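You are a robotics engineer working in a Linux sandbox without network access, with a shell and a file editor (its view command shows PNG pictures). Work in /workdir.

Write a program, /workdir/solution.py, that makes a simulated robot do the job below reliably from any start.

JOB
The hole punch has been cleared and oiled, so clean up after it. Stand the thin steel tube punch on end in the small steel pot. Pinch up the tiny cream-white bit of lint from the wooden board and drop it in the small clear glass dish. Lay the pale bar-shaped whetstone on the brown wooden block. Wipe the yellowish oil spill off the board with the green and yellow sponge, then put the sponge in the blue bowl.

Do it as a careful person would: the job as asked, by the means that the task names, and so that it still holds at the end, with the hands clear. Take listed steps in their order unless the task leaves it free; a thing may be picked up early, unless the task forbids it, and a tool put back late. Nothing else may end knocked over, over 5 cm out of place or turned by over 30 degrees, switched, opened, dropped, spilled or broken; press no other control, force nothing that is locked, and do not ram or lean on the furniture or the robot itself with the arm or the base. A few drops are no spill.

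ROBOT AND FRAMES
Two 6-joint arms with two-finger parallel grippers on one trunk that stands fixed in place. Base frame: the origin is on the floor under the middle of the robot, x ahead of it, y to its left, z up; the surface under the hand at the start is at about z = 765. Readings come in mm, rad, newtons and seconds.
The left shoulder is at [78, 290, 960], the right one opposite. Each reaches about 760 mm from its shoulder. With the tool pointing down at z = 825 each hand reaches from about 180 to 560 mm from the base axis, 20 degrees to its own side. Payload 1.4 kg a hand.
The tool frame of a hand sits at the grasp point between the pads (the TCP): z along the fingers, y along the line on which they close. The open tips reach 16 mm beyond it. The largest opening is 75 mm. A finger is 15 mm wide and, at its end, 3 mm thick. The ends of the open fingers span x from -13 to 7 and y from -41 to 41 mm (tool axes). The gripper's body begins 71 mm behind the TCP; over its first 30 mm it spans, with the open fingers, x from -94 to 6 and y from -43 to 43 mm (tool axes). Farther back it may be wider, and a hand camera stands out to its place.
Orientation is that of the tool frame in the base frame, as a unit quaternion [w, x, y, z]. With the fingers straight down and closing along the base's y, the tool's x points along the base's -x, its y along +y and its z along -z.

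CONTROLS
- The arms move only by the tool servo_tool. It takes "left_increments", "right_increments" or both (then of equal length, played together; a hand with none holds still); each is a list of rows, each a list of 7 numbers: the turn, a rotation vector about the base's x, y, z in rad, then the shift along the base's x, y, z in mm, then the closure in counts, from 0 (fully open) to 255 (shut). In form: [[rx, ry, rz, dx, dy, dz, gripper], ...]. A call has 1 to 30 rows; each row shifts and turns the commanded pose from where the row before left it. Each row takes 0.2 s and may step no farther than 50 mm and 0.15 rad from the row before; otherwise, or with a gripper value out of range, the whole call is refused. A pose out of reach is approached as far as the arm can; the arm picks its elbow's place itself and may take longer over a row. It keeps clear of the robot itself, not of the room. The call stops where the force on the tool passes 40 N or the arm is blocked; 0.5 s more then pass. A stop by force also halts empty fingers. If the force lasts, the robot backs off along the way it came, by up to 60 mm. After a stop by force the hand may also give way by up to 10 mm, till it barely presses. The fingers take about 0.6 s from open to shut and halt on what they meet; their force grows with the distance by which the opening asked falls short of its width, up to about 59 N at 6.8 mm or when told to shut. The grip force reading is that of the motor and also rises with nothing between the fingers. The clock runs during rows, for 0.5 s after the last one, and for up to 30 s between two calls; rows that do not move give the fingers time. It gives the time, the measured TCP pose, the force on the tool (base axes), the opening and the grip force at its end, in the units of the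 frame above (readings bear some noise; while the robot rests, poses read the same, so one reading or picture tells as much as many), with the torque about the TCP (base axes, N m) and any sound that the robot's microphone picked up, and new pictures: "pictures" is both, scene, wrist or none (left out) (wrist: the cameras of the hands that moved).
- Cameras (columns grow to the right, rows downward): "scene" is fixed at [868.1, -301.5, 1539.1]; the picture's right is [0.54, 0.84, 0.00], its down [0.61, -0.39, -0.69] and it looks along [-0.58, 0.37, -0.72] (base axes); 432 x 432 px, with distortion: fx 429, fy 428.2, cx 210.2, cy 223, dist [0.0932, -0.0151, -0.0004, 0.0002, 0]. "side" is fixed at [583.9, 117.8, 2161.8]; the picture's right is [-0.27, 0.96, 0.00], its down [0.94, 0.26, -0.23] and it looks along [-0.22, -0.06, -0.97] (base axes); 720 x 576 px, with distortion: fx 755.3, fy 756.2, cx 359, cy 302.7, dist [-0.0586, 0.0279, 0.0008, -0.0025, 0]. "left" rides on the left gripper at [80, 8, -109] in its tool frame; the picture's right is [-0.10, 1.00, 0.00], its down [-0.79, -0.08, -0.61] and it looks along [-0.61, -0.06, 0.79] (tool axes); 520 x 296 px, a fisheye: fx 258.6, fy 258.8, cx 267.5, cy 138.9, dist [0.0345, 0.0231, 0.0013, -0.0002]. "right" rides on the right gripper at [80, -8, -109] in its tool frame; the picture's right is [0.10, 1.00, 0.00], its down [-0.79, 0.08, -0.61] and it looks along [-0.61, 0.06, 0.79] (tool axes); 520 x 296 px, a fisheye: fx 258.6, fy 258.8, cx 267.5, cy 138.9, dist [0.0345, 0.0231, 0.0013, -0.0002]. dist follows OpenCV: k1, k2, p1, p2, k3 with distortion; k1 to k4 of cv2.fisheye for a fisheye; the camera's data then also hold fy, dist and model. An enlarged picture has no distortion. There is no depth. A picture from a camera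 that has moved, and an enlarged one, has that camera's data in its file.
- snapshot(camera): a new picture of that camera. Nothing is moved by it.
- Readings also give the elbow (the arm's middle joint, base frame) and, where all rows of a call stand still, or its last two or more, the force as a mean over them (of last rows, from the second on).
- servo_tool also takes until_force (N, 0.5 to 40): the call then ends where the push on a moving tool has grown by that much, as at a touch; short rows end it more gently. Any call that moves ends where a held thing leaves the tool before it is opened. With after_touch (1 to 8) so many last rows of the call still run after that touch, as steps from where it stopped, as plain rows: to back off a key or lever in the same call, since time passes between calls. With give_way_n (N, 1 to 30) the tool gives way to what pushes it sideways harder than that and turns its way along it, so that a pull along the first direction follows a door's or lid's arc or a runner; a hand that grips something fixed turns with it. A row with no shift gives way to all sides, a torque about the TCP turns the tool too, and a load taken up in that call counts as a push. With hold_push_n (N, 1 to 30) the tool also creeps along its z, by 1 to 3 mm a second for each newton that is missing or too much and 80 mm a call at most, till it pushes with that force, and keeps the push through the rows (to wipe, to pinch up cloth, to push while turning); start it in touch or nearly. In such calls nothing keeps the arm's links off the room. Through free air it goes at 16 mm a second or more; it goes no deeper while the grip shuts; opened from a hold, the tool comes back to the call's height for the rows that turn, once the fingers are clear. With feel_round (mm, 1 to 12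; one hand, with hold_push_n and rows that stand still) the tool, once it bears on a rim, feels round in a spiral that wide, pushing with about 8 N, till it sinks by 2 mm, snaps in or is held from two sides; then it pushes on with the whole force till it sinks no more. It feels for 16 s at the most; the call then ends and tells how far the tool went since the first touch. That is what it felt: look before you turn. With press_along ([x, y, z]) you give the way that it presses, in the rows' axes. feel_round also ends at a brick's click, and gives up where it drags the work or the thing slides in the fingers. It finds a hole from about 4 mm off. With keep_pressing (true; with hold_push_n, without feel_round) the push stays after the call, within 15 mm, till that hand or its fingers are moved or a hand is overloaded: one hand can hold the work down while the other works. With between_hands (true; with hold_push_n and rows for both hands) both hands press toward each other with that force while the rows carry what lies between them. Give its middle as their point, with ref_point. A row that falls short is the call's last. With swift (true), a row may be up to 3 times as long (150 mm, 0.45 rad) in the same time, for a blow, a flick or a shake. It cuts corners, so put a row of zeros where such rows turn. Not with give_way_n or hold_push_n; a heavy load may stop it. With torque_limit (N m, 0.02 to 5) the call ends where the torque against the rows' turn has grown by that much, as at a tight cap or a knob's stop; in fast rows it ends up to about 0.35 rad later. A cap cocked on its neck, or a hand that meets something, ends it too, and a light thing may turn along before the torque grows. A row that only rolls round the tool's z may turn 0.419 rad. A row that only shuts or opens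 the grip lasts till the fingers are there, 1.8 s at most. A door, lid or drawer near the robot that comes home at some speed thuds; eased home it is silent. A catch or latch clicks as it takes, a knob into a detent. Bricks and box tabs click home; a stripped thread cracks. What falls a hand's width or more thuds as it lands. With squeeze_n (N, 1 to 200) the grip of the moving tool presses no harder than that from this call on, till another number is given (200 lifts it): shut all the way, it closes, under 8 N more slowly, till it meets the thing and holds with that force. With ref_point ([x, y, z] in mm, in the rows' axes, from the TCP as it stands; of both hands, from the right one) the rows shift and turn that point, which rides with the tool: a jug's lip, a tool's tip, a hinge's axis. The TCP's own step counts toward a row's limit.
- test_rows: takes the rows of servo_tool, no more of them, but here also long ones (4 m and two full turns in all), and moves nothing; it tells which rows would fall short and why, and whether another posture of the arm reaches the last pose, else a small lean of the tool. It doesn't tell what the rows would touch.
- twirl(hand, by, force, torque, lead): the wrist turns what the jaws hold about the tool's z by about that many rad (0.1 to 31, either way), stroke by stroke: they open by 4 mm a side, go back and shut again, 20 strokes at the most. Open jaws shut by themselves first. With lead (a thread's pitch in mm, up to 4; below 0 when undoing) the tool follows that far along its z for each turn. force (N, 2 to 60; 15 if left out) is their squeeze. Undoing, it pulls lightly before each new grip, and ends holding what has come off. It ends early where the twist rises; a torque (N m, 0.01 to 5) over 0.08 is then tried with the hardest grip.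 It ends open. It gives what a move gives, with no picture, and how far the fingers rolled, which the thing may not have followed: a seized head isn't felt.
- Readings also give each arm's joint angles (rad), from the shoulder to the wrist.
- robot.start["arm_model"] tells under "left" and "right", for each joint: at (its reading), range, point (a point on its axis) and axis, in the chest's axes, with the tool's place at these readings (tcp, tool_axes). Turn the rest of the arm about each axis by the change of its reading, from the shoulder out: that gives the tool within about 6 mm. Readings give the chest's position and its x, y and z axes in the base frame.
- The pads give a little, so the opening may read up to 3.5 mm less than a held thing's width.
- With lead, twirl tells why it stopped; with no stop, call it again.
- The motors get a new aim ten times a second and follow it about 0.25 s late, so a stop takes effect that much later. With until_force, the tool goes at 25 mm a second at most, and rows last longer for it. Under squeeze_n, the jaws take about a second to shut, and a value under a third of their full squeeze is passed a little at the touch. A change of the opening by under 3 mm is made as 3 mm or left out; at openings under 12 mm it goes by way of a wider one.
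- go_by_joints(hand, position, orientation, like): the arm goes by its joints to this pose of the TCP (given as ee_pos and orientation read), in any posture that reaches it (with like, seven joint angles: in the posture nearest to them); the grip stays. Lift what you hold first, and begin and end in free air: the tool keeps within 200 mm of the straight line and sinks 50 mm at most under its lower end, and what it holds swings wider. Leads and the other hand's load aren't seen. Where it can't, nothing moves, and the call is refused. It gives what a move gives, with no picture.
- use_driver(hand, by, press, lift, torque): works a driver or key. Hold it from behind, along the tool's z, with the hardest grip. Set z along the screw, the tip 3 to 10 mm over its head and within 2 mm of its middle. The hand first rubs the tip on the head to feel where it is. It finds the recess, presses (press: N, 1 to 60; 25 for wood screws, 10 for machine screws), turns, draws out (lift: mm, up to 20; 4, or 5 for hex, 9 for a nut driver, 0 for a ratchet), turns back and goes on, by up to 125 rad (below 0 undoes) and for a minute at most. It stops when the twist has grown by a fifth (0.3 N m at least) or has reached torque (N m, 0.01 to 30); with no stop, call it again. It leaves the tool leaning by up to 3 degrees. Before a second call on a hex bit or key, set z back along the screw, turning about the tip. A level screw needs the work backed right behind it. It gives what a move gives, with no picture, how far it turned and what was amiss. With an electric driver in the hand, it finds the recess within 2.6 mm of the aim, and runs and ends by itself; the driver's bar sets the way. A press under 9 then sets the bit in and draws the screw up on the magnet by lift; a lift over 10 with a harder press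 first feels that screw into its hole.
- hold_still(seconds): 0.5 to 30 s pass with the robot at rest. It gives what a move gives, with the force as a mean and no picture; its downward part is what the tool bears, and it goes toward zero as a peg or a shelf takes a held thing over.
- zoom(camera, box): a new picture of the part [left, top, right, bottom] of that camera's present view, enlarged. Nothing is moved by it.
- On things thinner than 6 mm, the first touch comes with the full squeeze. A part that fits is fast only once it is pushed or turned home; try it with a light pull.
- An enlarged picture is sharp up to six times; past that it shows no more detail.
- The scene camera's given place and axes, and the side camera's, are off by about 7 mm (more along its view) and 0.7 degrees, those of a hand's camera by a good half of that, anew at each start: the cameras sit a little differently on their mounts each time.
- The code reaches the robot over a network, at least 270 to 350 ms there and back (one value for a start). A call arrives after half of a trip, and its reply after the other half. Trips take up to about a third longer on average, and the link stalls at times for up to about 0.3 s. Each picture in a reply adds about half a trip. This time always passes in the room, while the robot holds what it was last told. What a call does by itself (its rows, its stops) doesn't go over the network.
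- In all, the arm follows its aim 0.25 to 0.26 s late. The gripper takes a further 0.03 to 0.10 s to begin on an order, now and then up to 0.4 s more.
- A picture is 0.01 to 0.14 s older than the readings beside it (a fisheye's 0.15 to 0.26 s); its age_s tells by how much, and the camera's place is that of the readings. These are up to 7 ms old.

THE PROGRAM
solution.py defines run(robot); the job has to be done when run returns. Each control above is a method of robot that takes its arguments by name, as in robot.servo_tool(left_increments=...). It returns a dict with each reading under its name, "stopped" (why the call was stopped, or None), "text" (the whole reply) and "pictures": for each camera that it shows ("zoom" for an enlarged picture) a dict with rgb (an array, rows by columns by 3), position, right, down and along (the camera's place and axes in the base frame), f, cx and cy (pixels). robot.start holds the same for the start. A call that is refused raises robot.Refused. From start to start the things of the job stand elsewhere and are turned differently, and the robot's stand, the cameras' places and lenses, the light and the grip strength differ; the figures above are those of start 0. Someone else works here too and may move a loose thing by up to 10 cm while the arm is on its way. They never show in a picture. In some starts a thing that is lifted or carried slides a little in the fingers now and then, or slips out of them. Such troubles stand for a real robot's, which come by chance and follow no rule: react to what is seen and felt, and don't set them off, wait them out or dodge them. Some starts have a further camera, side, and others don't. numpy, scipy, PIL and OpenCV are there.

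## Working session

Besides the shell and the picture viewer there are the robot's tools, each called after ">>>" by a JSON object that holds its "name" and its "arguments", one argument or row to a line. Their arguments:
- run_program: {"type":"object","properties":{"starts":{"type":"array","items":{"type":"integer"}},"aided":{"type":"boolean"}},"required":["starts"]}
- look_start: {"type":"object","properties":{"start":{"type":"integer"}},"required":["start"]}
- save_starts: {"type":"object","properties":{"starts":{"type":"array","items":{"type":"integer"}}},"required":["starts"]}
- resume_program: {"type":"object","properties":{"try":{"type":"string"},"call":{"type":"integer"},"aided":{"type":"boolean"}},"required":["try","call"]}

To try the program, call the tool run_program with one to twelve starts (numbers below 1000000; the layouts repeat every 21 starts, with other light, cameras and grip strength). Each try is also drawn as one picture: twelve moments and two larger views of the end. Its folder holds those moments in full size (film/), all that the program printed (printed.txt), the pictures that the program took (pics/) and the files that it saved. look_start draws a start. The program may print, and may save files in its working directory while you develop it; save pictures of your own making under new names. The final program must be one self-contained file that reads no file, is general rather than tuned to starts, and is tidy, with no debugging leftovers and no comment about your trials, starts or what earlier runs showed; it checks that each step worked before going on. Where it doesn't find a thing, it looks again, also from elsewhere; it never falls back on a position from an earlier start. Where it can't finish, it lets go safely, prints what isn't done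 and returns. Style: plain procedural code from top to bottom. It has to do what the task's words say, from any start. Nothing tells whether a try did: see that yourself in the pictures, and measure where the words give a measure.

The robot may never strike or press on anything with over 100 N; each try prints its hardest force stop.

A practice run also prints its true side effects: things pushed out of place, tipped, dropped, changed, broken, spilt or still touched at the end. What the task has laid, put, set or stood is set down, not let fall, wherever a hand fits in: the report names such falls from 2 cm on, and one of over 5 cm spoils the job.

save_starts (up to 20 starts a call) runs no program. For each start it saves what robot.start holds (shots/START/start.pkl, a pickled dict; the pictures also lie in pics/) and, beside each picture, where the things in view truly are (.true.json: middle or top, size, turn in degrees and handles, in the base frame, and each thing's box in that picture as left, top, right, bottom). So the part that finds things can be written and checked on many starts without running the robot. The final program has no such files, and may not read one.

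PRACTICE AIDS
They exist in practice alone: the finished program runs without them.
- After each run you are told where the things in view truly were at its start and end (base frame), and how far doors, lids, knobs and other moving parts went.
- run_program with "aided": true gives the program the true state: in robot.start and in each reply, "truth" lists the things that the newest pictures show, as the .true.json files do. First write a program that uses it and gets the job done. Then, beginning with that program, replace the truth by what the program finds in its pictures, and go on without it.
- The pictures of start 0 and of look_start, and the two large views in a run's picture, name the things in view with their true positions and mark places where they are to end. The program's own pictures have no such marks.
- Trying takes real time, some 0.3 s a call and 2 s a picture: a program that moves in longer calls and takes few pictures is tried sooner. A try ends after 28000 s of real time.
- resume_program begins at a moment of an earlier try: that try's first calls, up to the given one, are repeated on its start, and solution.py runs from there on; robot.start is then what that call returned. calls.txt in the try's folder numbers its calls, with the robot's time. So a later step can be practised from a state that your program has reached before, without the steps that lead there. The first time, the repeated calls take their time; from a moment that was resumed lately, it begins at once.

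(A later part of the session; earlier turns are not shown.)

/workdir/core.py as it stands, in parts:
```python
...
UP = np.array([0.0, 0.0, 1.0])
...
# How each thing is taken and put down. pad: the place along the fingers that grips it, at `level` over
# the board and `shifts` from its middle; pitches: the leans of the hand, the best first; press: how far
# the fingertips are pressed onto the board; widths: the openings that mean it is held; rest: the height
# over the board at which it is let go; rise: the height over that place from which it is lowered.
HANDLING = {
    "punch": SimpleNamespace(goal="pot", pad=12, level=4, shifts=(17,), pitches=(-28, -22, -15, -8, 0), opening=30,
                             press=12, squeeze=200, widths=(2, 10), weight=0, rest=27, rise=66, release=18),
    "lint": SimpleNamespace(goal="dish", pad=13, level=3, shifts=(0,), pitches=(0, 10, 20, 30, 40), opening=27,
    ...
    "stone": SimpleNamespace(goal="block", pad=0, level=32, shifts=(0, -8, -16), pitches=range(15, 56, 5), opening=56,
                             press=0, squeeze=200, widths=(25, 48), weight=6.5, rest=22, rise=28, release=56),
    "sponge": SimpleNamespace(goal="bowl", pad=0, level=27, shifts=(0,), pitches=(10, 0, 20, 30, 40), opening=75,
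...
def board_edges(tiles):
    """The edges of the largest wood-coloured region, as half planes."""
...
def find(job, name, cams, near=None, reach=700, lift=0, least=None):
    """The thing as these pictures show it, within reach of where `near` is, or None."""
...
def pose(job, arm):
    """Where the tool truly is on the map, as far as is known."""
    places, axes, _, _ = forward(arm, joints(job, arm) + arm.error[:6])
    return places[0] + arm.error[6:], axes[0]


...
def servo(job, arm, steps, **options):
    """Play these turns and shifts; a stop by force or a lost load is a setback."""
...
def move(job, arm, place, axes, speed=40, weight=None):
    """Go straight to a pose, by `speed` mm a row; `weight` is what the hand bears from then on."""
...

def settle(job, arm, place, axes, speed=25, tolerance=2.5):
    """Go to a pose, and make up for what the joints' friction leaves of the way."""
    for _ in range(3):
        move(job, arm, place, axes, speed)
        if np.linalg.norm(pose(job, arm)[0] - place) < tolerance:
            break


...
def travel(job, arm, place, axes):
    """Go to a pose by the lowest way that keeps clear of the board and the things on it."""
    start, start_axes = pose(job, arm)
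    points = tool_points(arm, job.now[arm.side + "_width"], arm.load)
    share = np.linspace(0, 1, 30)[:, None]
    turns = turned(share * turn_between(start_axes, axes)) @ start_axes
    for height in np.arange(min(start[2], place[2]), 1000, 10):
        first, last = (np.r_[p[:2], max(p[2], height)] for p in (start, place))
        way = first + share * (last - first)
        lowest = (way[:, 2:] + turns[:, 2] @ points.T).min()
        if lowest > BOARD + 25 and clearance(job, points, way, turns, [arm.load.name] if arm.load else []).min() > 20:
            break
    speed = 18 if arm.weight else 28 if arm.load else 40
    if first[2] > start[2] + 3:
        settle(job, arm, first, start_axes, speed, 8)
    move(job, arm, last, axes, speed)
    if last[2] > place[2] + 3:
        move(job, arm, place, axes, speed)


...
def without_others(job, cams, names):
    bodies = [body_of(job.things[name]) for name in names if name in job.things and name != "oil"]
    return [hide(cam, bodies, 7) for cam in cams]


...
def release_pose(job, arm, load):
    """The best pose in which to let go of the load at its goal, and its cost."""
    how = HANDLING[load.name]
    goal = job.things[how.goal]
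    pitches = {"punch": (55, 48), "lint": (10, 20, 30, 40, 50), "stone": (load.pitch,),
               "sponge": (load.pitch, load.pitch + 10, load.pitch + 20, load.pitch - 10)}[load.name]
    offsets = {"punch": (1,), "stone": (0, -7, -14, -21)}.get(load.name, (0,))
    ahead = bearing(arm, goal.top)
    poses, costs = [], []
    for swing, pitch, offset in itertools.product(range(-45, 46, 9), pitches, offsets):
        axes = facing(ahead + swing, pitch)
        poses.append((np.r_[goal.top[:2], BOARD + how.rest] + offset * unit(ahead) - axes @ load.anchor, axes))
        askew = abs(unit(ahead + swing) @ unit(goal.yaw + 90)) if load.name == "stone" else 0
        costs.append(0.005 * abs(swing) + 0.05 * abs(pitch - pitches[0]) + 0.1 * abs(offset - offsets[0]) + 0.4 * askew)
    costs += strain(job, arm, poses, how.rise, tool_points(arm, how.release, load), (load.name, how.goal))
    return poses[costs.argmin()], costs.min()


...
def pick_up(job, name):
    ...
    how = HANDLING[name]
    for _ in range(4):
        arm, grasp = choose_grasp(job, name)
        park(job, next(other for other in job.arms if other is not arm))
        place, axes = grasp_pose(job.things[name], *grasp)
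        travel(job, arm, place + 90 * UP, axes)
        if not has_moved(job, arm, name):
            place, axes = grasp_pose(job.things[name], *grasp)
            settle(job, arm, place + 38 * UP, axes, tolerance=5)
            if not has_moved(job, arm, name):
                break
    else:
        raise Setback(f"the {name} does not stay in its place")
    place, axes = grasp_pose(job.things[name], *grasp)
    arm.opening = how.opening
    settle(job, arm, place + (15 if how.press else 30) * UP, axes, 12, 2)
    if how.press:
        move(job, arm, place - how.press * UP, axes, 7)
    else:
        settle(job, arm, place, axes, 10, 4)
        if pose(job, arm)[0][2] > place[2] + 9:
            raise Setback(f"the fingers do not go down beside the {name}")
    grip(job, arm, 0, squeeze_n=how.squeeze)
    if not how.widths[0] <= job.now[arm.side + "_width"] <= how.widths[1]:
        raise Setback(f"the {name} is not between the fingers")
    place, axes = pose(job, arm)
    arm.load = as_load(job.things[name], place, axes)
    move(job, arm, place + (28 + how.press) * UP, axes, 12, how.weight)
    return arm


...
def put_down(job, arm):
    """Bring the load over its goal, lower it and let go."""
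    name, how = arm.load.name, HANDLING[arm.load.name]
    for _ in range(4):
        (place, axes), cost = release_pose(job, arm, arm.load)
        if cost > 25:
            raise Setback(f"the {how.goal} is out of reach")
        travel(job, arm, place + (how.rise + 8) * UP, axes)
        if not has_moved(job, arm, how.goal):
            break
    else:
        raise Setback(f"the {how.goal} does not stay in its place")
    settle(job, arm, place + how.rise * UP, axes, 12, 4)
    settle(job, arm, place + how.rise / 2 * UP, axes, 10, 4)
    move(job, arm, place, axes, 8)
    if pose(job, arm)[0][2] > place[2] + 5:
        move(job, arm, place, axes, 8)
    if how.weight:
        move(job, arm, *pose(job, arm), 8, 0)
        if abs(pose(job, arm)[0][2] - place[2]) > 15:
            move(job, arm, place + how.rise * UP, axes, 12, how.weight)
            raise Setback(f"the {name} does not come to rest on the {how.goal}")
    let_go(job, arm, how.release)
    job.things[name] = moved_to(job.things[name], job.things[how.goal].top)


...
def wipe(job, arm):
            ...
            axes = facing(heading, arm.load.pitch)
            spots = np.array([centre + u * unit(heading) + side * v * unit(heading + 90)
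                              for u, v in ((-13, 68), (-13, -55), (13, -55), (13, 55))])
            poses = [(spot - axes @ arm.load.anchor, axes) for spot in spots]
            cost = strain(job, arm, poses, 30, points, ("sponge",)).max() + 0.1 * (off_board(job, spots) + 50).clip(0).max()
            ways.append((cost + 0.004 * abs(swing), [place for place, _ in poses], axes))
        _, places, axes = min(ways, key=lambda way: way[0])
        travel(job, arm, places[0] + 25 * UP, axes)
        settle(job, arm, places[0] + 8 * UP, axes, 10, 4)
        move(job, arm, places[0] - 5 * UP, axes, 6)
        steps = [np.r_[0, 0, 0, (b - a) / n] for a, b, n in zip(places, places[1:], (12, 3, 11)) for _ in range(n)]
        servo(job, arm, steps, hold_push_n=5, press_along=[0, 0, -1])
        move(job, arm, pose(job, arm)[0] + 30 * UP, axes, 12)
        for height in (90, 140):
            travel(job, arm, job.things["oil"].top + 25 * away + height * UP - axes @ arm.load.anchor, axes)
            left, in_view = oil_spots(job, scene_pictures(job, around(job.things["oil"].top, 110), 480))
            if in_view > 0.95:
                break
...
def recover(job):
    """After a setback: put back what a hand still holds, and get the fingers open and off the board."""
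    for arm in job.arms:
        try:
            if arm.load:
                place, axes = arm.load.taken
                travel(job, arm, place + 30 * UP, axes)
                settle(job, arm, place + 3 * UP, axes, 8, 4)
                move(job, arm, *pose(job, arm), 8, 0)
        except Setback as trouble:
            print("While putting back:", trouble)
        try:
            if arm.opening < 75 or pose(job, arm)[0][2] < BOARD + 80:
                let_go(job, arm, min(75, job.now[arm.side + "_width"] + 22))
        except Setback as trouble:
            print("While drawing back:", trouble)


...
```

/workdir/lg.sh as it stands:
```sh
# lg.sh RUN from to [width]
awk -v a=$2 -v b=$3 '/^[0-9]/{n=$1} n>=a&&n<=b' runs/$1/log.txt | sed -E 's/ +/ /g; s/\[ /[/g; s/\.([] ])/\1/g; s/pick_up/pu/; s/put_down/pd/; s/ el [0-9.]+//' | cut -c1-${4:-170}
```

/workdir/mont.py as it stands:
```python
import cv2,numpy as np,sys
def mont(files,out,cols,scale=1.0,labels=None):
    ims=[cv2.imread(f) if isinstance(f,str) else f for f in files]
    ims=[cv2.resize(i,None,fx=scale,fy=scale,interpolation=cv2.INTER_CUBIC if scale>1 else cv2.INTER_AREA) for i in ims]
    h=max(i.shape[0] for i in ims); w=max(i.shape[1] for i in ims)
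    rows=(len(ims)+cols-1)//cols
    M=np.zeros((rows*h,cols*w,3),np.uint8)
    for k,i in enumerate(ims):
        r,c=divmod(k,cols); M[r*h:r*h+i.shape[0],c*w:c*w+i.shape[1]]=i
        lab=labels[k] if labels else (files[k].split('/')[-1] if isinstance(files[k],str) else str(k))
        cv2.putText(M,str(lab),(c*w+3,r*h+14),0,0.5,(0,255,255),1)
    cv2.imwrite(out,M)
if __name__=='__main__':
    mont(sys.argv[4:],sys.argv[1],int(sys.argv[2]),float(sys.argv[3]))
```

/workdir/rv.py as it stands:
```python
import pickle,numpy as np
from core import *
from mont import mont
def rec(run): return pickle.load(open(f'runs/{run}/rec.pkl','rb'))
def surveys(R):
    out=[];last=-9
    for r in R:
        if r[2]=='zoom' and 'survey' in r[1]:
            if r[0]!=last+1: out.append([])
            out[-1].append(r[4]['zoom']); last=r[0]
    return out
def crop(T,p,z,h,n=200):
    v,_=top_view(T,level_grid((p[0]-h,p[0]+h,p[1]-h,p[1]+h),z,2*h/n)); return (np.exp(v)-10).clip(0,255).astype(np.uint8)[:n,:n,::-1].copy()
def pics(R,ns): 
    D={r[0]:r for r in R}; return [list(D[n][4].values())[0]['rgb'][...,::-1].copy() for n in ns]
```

```bash
cd /workdir; bash lg.sh 008_start4 40 180 150 | grep -v "find .* none" | grep -v -E "^ find (bowl|sponge|block|stone|dish|oil|pot) s" | grep -v "TRUE.*sponge" | cut -c1-150 | head -130
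```

```text
44 pu/travel l t76.0 13 d [144 -469 -81] p [355 45 883] [-42 4 -1] F [-5 5 -0] w 74.9 | to [363 62 871] err [3 1 2] 1.4
 register [-0.8 0.9 0.9] [-0.1 0.1 -0 ]
 find lint w [362 62 768] 0 s0.81
46 pu/settle l t79.3 3 d [-2 -3 -55] p [355 41 831] [-43 2 -1] F [3 -2 1] w 74.9 | to [362 62 819] err [2 -1 3] 0.5
 register [1.4 -0.2 3 ] [0.3 0.4 0.2]
 find lint w [361.2 61.2 768 ] 0 s0.76
48 pu/settle l t82.3 3 d [-4 0 -29] p [352 42 800] [-43 2 -1] F [0 -1 2] w 26.6 | to [361 61 796] err [1 1 -2] 0.6
49 pu/settle l t83.3 1 d [-1 -1 2] p [348 41 798] [-43 2 -1] F [3 -1 0] w 26.6 | to [361 61 796] err [-3 -0 -4] 0.8
50 pu/settle l t84.3 1 d [3 0 4] p [349 42 798] [-43 2 -1] F [-0 0 -2] w 26.6 | to [361 61 796] err [-3 2 -5] 0.6
51 pu l t86.0 4 d [3 -2 -22] p [355 37 786] [-43 4 -1] F [-0 -0 2] w 26.6 | to [361 61 769] err [4 -3 11] 1.3
52 pu/grip l t87.6 3 d [0 0 0] p [356 38 786] [-43 4 -1] F [-0 0 1] w 0.0 
53 recover/let_go/grip l t89.2 3 d [0 0 0] p [355 38 786] [-43 4 -0] F [0 0 2] w 22.0 
54 recover/let_go l t91.1 5 d [-2 1 65] p [350 42 838] [-43 3 -0] F [0 -1 -2] w 22.0 | to [365 59 845] err [-5 4 -13] 1.4
 recover done
55 survey/park/travel l t94.6 13 d [-144 468 130] p [208 507 974] [57 19 -1] F [-0 -5 -4] w 74.9 | to [209 513 960] err [3 -3 7] 1.1
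 is_in_place lint False cpu 29
 find lint s [362.5 61.2 768 ] 0 s0.60
 choose_grasp left (-45, 0, 0)
67 pu/travel l t109.6 13 d [144 -465 -97] p [352 43 882] [-42 4 -1] F [-6 5 -1] w 74.9 | to [362 61 871] err [0 0 5] 1.0
 register [-0.6 0.4 -2 ] [-0.2 -0.3 -0.2]
 find lint w [361.8 61.8 768 ] 0 s0.82
69 pu/settle l t112.8 3 d [1 -1 -55] p [354 41 830] [-43 2 -1] F [1 0 1] w 74.9 | to [362 62 819] err [2 -1 3] 0.4
 register [0.8 -0.9 2.2] [0.1 0.1 0.2]
 find lint w [362.2 62.2 768 ] 0 s0.75
71 pu/settle l t115.8 3 d [-2 2 -28] p [352 42 802] [-43 3 -1] F [1 -2 2] w 26.6 | to [362 62 796] err [-1 -1 -0] 0.3
72 pu l t117.4 4 d [1 1 -27] p [353 42 781] [-43 3 -1] F [-3 2 6] w 26.6 | to [362 62 769] err [2 -0 6] 0.3
73 pu/grip l t119.0 3 d [0 0 0] p [354 41 781] [-43 3 -1] F [-2 1 6] w 6.5 
74 pu l t120.7 4 d [-1 0 40] p [348 48 802] [-43 1 -1] F [0 0 -3] w 6.5 
 TRUE 74 lint [354.0, 56.0, 787.0] yaw -90.0 tilt 9 [784.0, 789.0] | to [363 61 815] err [-6 6 -19] 1.9
75 pd/travel/settle l t121.8 1 d [-0 0 20] p [348 47 822] [-43 1 -1] F [0 -1 -3] w 6.5 
 TRUE 75 lint [354.0, 55.0, 807.0] yaw -90.0 tilt 9 [804.0, 810.0] | to [358 67 816] err [0 -1 0] 0.1
76 pd/travel l t123.8 6 d [141 -43 43] p [488 2 875] [-30 24 -2] F [-9 6 -1] w 6.5 
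 TRUE 76 lint [495.0, 7.0, 857.0] yaw -78.0 tilt 19 [853.0, 861.0] | to [499 24 854] err [-2 -2 10] 1.2
 register [-5.9 -1.6 -0.4] [-0.2 -0.1 -0.6]
79 pd/settle l t127.4 2 d [8 4 -17] p [497 4 858] [-30 23 -2] F [-8 4 -1] w 6.5 
 TRUE 79 lint [504.0, 9.0, 840.0] yaw -77.0 tilt 18 [836.0, 844.0] | to [499 24 846] err [3 -2 1] 0.4
80 pd/settle l t128.8 3 d [-2 1 -28] p [498 5 835] [-29 23 -2] F [0 -0 3] w 6.5 
 TRUE 80 lint [505.0, 10.0, 817.0] yaw -77.0 tilt 18 [814.0, 821.0] | to [499 24 818] err [3 -1 6] 0.4
81 pd/settle l t129.9 1 d [-3 1 -6] p [494 7 826] [-29 22 -2] F [3 -2 1] w 6.5 
 TRUE 81 lint [502.0, 12.0, 808.0] yaw -77.0 tilt 17 [805.0, 812.0] | to [499 24 818] err [-1 1 -4] 0.4
82 pd l t131.3 3 d [1 -1 -24] p [496 4 806] [-29 23 -2] F [0 0 2] w 6.5 
 TRUE 82 lint [504.0, 11.0, 788.0] yaw -77.0 tilt 18 [784.0, 792.0] | to [499 24 791] err [1 -1 4] 0.2
83 pd/let_go/grip l t133.0 3 d [0 0 0] p [495 5 802] [-29 22 -2] F [-0 1 2] w 24.5 
 TRUE 83 lint [506.0, 10.0, 773.0] yaw -75.0 tilt 6 [770.0, 775.0]
84 pd/let_go l t134.8 5 d [-14 9 62] p [479 15 850] [-29 21 -2] F [6 -5 -1] w 24.5 | to [485 32 854] err [-3 1 -14] 1.1
85 survey/park/travel l t138.6 15 d [-270 494 117] p [209 508 974] [58 18 -1] F [-1 -5 -4] w 74.9 | to [209 513 960] err [-0 -1 7] 0.9
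 find lint s [507 20.8 776 ] 0 s0.46
 is_in_place lint True cpu 39
 choose_grasp left (0, 55, 0)
97 pu/travel l t152.2 14 d [389 -391 -72] p [598 121 905] [8 56 -7] F [-8 3 -0] w 74.9 | to [600 134 887] err [0 3 3] 0.6
 register [2.2 0.7 2.4] [-0.2 0.8 -0.3]
101 pu/settle l t157.2 3 d [-2 -4 -57] p [599 114 853] [8 58 -7] F [2 -0 1] w 74.9 | to [600 134 835] err [4 -2 6] 0.5
102 pu/settle l t158.2 1 d [-4 2 -6] p [596 116 847] [8 58 -7] F [0 1 2] w 74.9 | to [600 134 835] err [0 -0 -0] 0.2
 register FAIL
106 pu/settle l t163.2 1 d [-0 0 -8] p [595 116 839] [8 58 -7] F [1 0 3] w 56.2 | to [600 134 827] err [-0 -0 -1] 0.2
107 pu/settle l t164.7 3 d [1 -0 -29] p [596 116 808] [8 58 -6] F [0 0 3] w 56.2 | to [600 134 797] err [-0 -1 -1] 0.3
108 pu/grip l t166.3 3 d [0 0 0] p [596 120 808] [7 58 -5] F [0 2 2] w 32.8 
 TRUE 108 stone [599.0, 127.0, 788.0] yaw -1.0 tilt 0 [765.0, 810.0]
109 pu l t168.7 8 d [28 -9 85] p [596 119 826] [8 58 -6] F [-0 0 -9] w 32.8 
 TRUE 109 stone [598.0, 125.0, 802.0] yaw 0.0 tilt 0 [779.0, 825.0] | to [600 137 824] err [0 -1 -10] 0.7
110 pd/travel/settle l t170.0 2 d [-1 0 21] p [596 118 848] [8 58 -6] F [0 1 -10] w 32.8 
 TRUE 110 stone [598.0, 124.0, 823.0] yaw 0.0 tilt 1 [800.0, 846.0] | to [601 136 834] err [0 -1 2] 0.3
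111 pd/travel l t173.5 12 d [53 -191 39] p [658 -70 887] [-25 60 -5] F [-16 11 -6] w 32.8 
 TRUE 111 stone [659.0, -59.0, 851.0] yaw -31.0 tilt 0 [828.0, 874.0] | to [663 -51 853] err [3 -1 19] 1.7
 TRUE 112 stone [661.0, -61.0, 858.0] yaw -31.0 tilt 1 [834.0, 883.0]
 register FAIL
115 pd/settle l t177.2 3 d [-0 -1 -29] p [657 -71 868] [-26 58 -4] F [-3 2 -3] w 32.8 
 TRUE 115 stone [659.0, -62.0, 840.0] yaw -32.0 tilt 0 [817.0, 863.0] | to [663 -51 845] err [1 -2 8] 0.6
116 pd/settle l t178.2 1 d [-0 2 -9] p [655 -70 856] [-26 58 -4] F [8 -4 -6] w 32.8 
 TRUE 116 stone [657.0, -61.0, 828.0] yaw -32.0 tilt 1 [804.0, 852.0] | to [663 -51 845] err [-1 -1 -3] 0.4
117 pd/settle l t179.4 2 d [1 0 -11] p [656 -68 846] [-26 58 -4] F [10 -6 -5] w 32.8 
 TRUE 117 stone [658.0, -61.0, 818.0] yaw -32.0 tilt 0 [795.0, 842.0] | to [663 -51 831] err [1 1 1] 0.1
118 pd l t180.7 2 d [-0 -2 -15] p [657 -72 837] [-26 59 -4] F [0 1 -2] w 32.8 
 TRUE 118 stone [660.0, -63.0, 810.0] yaw -32.0 tilt 1 [786.0, 833.0] | to [663 -51 817] err [1 -3 5] 0.8
119 pd l t183.7 11 d [-23 15 -78] p [658 -72 832] [-26 58 -4] F [-14 9 3] w 32.8 | to [664 -55 822] err [1 1 -5] 0.8
120 pd/let_go/grip l t185.4 3 d [0 0 0] p [657 -71 828] [-26 57 -4] F [-3 0 2] w 55.8 
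121 pd/let_go l t187.0 4 d [-32 19 46] p [622 -50 848] [-26 55 -4] F [6 -4 0] w 55.8 | to [632 -35 860] err [-3 3 -26] 2.6
122 survey/park/travel/settle l t188.5 1 d [-0 0 20] p [617 -48 856] [-26 54 -4] F [-2 1 -2] w 74.9 | to [629 -32 854] err [-4 3 -12] 1.1
123 survey/park/travel/settle l t189.6 1 d [4 -3 12] p [622 -51 873] [-26 55 -4] F [8 -5 -0] w 74.9 | to [629 -32 854] err [1 -1 5] 0.4
124 survey/park/travel l t194.0 18 d [-416 564 91] p [207 510 973] [57 20 -1] F [-1 -2 -3] w 74.9 | to [209 513 960] err [1 -3 8] 1.3
 is_in_place stone True cpu 50
 choose_grasp left (0, 10, 0)
136 pu/travel l t204.1 9 d [201 -245 -87] p [410 269 889] [56 11 -4] F [-3 0 -1] w 74.9 | to [406 276 882] err [1 4 3] 0.3
 register [6.4 -1.5 -7.8] [1.4 -1.6 -0.4]
139 pu/settle l t208.1 2 d [-6 -2 -48] p [406 265 844] [55 10 -3] F [1 0 4] w 74.9 | to [406 276 830] err [3 -1 4] 0.8
140 pu/settle l t209.1 1 d [-3 1 -4] p [402 265 840] [55 9 -3] F [1 -0 1] w 74.9 | to [406 276 830] err [-2 -1 -1] 0.5
 register [-1.1 -1 2.8] [-0.7 0.4 0.5]
143 pu/settle l t212.7 1 d [3 2 -9] p [404 266 831] [56 10 -3] F [0 -1 3] w 74.9 | to [406 276 822] err [1 -1 2] 0.7
144 pu/settle l t214.4 4 d [0 1 -32] p [404 268 800] [56 11 -3] F [3 -1 1] w 74.9 | to [406 276 792] err [-1 0 -0] 0.4
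145 pu/grip l t218.6 3 d [0 0 0] p [402 267 799] [55 10 -3] F [-0 -0 2] w 37.8 
146 pu l t220.0 3 d [-1 0 28] p [397 268 818] [55 10 -2] F [-0 0 -3] w 33.1 
147 wipe/travel/settle l t221.3 1 d [-0 0 10] p [397 268 828] [55 10 -2] F [-1 1 -4] w 33.1 
148 wipe/travel l t224.7 13 d [11 -55 -0] p [412 216 835] [-20 13 -1] F [-1 1 0] w 33.1 
149 wipe/travel l t225.7 1 d [-3 -3 -12] p [412 212 828] [-21 13 -1] F [-2 0 2] w 33.1 
150 wipe/settle l t227.2 3 d [-3 0 -21] p [409 211 806] [-21 13 -1] F [1 0 2] w 33.1 
151 wipe l t228.6 3 d [0 1 -12] p [410 212 800] [-21 13 -1] F [-2 1 6] w 33.1 
152 wipe l t234.6 26 d [19 -22 0] p [412 169 794] [-20 11 -6] F [-6 -3 7] w 33.5 
153 wipe l t236.1 3 d [-1 -0 30] p [422 188 805] [-20 12 3] F [4 -2 -2] w 33.1 
154 wipe/travel/settle l t237.3 2 d [-1 0 30] p [420 190 832] [-20 12 3] F [2 -1 -3] w 33.1 
155 wipe/travel l t238.7 3 d [-47 -30 56] p [381 160 892] [-21 13 -0] F [-2 2 -2] w 33.1 
 oil_spots 0 1.00
157 pd/travel l t241.9 9 d [208 118 -6] p [585 276 893] [1 23 -2] F [-13 -0 -2] w 33.1 
 register [-6.8 -4.4 0.6] [-0.5 0.2 -0.1]
161 pd/settle l t245.4 2 d [11 6 -16] p [597 282 878] [2 23 -2] F [-3 -2 -1] w 33.1 
162 pd/settle l t246.8 3 d [-1 1 -27] p [596 282 855] [1 22 -2] F [3 -0 1] w 33.1 
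163 pd/settle l t247.9 1 d [-1 -1 -4] p [595 282 849] [1 22 -2] F [4 0 1] w 33.1 
164 pd l t249.5 4 d [1 1 -24] p [597 283 826] [1 22 -1] F [0 -0 1] w 33.1 
165 pd/let_go/grip l t251.6 3 d [0 0 0] p [596 283 825] [1 22 -1] F [-3 1 0] w 74.9 
166 pd/let_go l t253.5 5 d [-16 0 62] p [577 284 868] [1 20 -1] F [7 -0 -2] w 74.9 | to [579 289 876] err [-3 2 -18] 1.6
167 survey/park/travel l t256.7 12 d [-369 230 98] p [211 515 976] [57 18 -1] F [2 -1 -4] w 74.9 | to [209 513 960] err [2 0 8] 0.9
 is_in_place sponge True cpu 57
```

```bash
cd /workdir; python3 - <<'E'
s=open('core.py').read()
def rep(a,b,n=1):
    global s
    assert s.count(a)==n,(a,s.count(a))
    s=s.replace(a,b)
rep('''def settle(job, arm, place, axes, speed=25, tolerance=2.5):
    """Go to a pose, and make up for what the joints' friction leaves of the way."""
    for _ in range(3):
        move(job, arm, place, axes, speed)
        if np.linalg.norm(pose(job, arm)[0] - place) < tolerance:
            break
''','''def lift(job, arm, height, speed, weight=None):
    """Go straight up to a height, and make up for what the joints' friction leaves of the way."""
    place, axes = pose(job, arm)
    for _ in range(3):
        move(job, arm, np.r_[place[:2], height], axes, speed, weight)
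        if pose(job, arm)[0][2] > height - 8:
            break


def lower(job, arm, place, axes, heights):
    """Come down on a place by stages; each makes up for what the joints' friction left of the one before."""
    for height in heights:
        for _ in range(2):
            move(job, arm, np.r_[place[:2], min(place[2] + height, pose(job, arm)[0][2])], axes, 10)
            miss = pose(job, arm)[0] - place - height * UP
            if np.linalg.norm(miss[:2]) < 3.5 and miss[2] < 5:
                break


def touch_down(job, arm, place, axes):
    """From just above a place on the board, go on down until the board stops the tool."""
    move(job, arm, place - 4 * UP, axes, 7)
    for _ in range(5):
        height = pose(job, arm)[0][2]
        servo(job, arm, [[0, 0, 0, 0, 0, -4]])
        if height - pose(job, arm)[0][2] < 1.5 and height < place[2] + 9:
            break
''')
rep("        settle(job, arm, first, start_axes, speed, 8)\n","        lift(job, arm, first[2], speed)\n")
rep("            settle(job, arm, place + 38 * UP, axes, tolerance=5)\n","            move(job, arm, place + 40 * UP, axes, 20)\n")
rep('''    settle(job, arm, place + (15 if how.press else 30) * UP, axes, 12, 2)
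    if how.press:
        move(job, arm, place - how.press * UP, axes, 7)
    else:
        settle(job, arm, place, axes, 10, 4)
''','''    if how.pad:
        lower(job, arm, place, axes, (22, 10))
        touch_down(job, arm, place, axes)
    else:
        lower(job, arm, place, axes, (30, 14, 0))
''')
rep("    move(job, arm, place + (28 + how.press) * UP, axes, 12, how.weight)\n","    lift(job, arm, place[2] + 35, 12, how.weight)\n")
rep('''    settle(job, arm, place + how.rise * UP, axes, 12, 4)
    settle(job, arm, place + how.rise / 2 * UP, axes, 10, 4)
    move(job, arm, place, axes, 8)
    if pose(job, arm)[0][2] > place[2] + 5:
        move(job, arm, place, axes, 8)
''','''    lower(job, arm, place, axes, (how.rise, how.rise / 2))
    move(job, arm, place, axes, 8)
    if pose(job, arm)[0][2] > place[2] + 5:
        move(job, arm, place, axes, 8)
''')
rep("        settle(job, arm, places[0] + 8 * UP, axes, 10, 4)\n","        lower(job, arm, places[0], axes, (8,))\n")
rep("                settle(job, arm, place + 3 * UP, axes, 8, 4)\n","                lower(job, arm, place, axes, (15, 3))\n")
rep('"punch": (1,), "stone"','"punch": (6,), "stone"')
s=s.replace("press=12, ","").replace("press=0, ","")
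rep('''pitches: the leans of the hand, the best first; press: how far
# the fingertips are pressed onto the board; widths: the openings that mean it is held; rest: the height
# over the board at which it is let go; rise: the height over that place from which it is lowered.''','''pitches: the leans of the hand, the best first; widths: the openings
# that mean it is held; rest: the height over the board at which it is let go; rise: the height over that
# place from which it is lowered.''')
open('core.py','w').write(s)
E
grep -n "settle\|\.press" core.py; cat core.py shim.py > solution.py
grep "TRUE.*punch" runs/008_start0/log.txt | tail -3;  grep "TRUE.*punch" runs/008_start4/log.txt | tail -3
cat > fin.py <<'E'
# fin.py RUN... : before/after crops of the goals from the first and last survey
import sys
from rv import *
rows=[]
for run in sys.argv[1:]:
    R=rec(run); S=surveys(R); A=S[0]; B=S[-1][-len(A):]
    job=SimpleNamespace(edges=board_edges(A),things={})
    T={}
    for n in ('bowl','sponge','block','pot','stone','dish','oil'):
        t=find(job,n,without_others(job,A,list(job.things)))
        if t: job.things[n]=t
    T=job.things
    ims=[crop(B,T['pot'].top,815,50,170),crop(B,T['dish'].top,775,45,170),crop(B,T['block'].top,800,125,170),crop(A,T['oil'].top,765,85,170),crop(B,T['oil'].top,765,85,170),crop(B,T['bowl'].top,810,90,170)]
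    cv2.putText(ims[0],run,(3,165),0,0.45,(0,255,255),1)
    rows.append(np.hstack(ims))
cv2.imwrite('v/a.png',np.vstack(rows))
E
python3 fin.py 008_start0 008_start4
```

```text
   TRUE 23 punch [519.0, -211.0, 853.0] yaw 13.0 tilt 83 [813.0, 892.0] | to [ 507. -202.  866.] err [1. 0. 0.] 0.2
   TRUE 24 punch [519.0, -211.0, 820.0] yaw 13.0 tilt 83 [781.0, 859.0] | to [ 507. -202.  833.] err [-1.  1. -0.] 0.3
   TRUE 25 punch [528.0, -210.0, 806.0] yaw 8.0 tilt 73 [768.0, 844.0]
   TRUE 28 punch [641.0, -214.0, 854.0] yaw 15.0 tilt 85 [814.0, 893.0] | to [ 629. -197.  867.] err [ 2. -1.  2.] 0.4
   TRUE 29 punch [642.0, -214.0, 820.0] yaw 16.0 tilt 85 [781.0, 859.0] | to [ 629. -197.  834.] err [ 2. -2.  0.] 0.3
   TRUE 30 punch [650.0, -206.0, 806.0] yaw 35.0 tilt 69 [768.0, 843.0]
```

View /workdir/v/a.png

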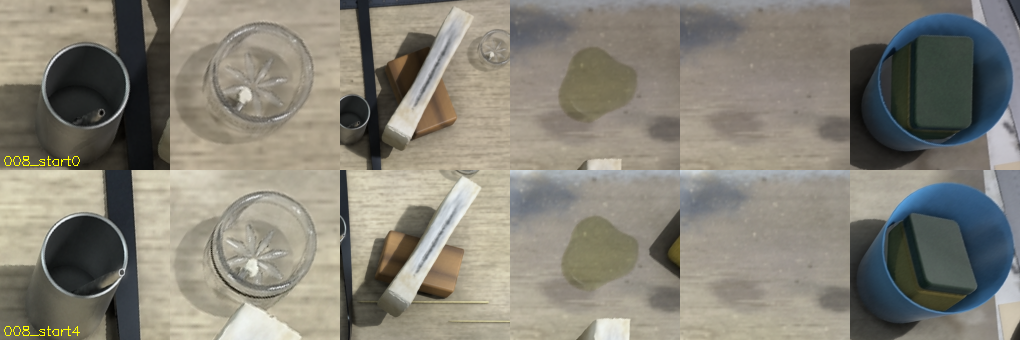

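```bash
cd /workdir; sed -i 's/weight=0, rest=27, rise=66/weight=0, rest=21, rise=72/' core.py; cat core.py shim.py > solution.py
```

```text
(no output)
```

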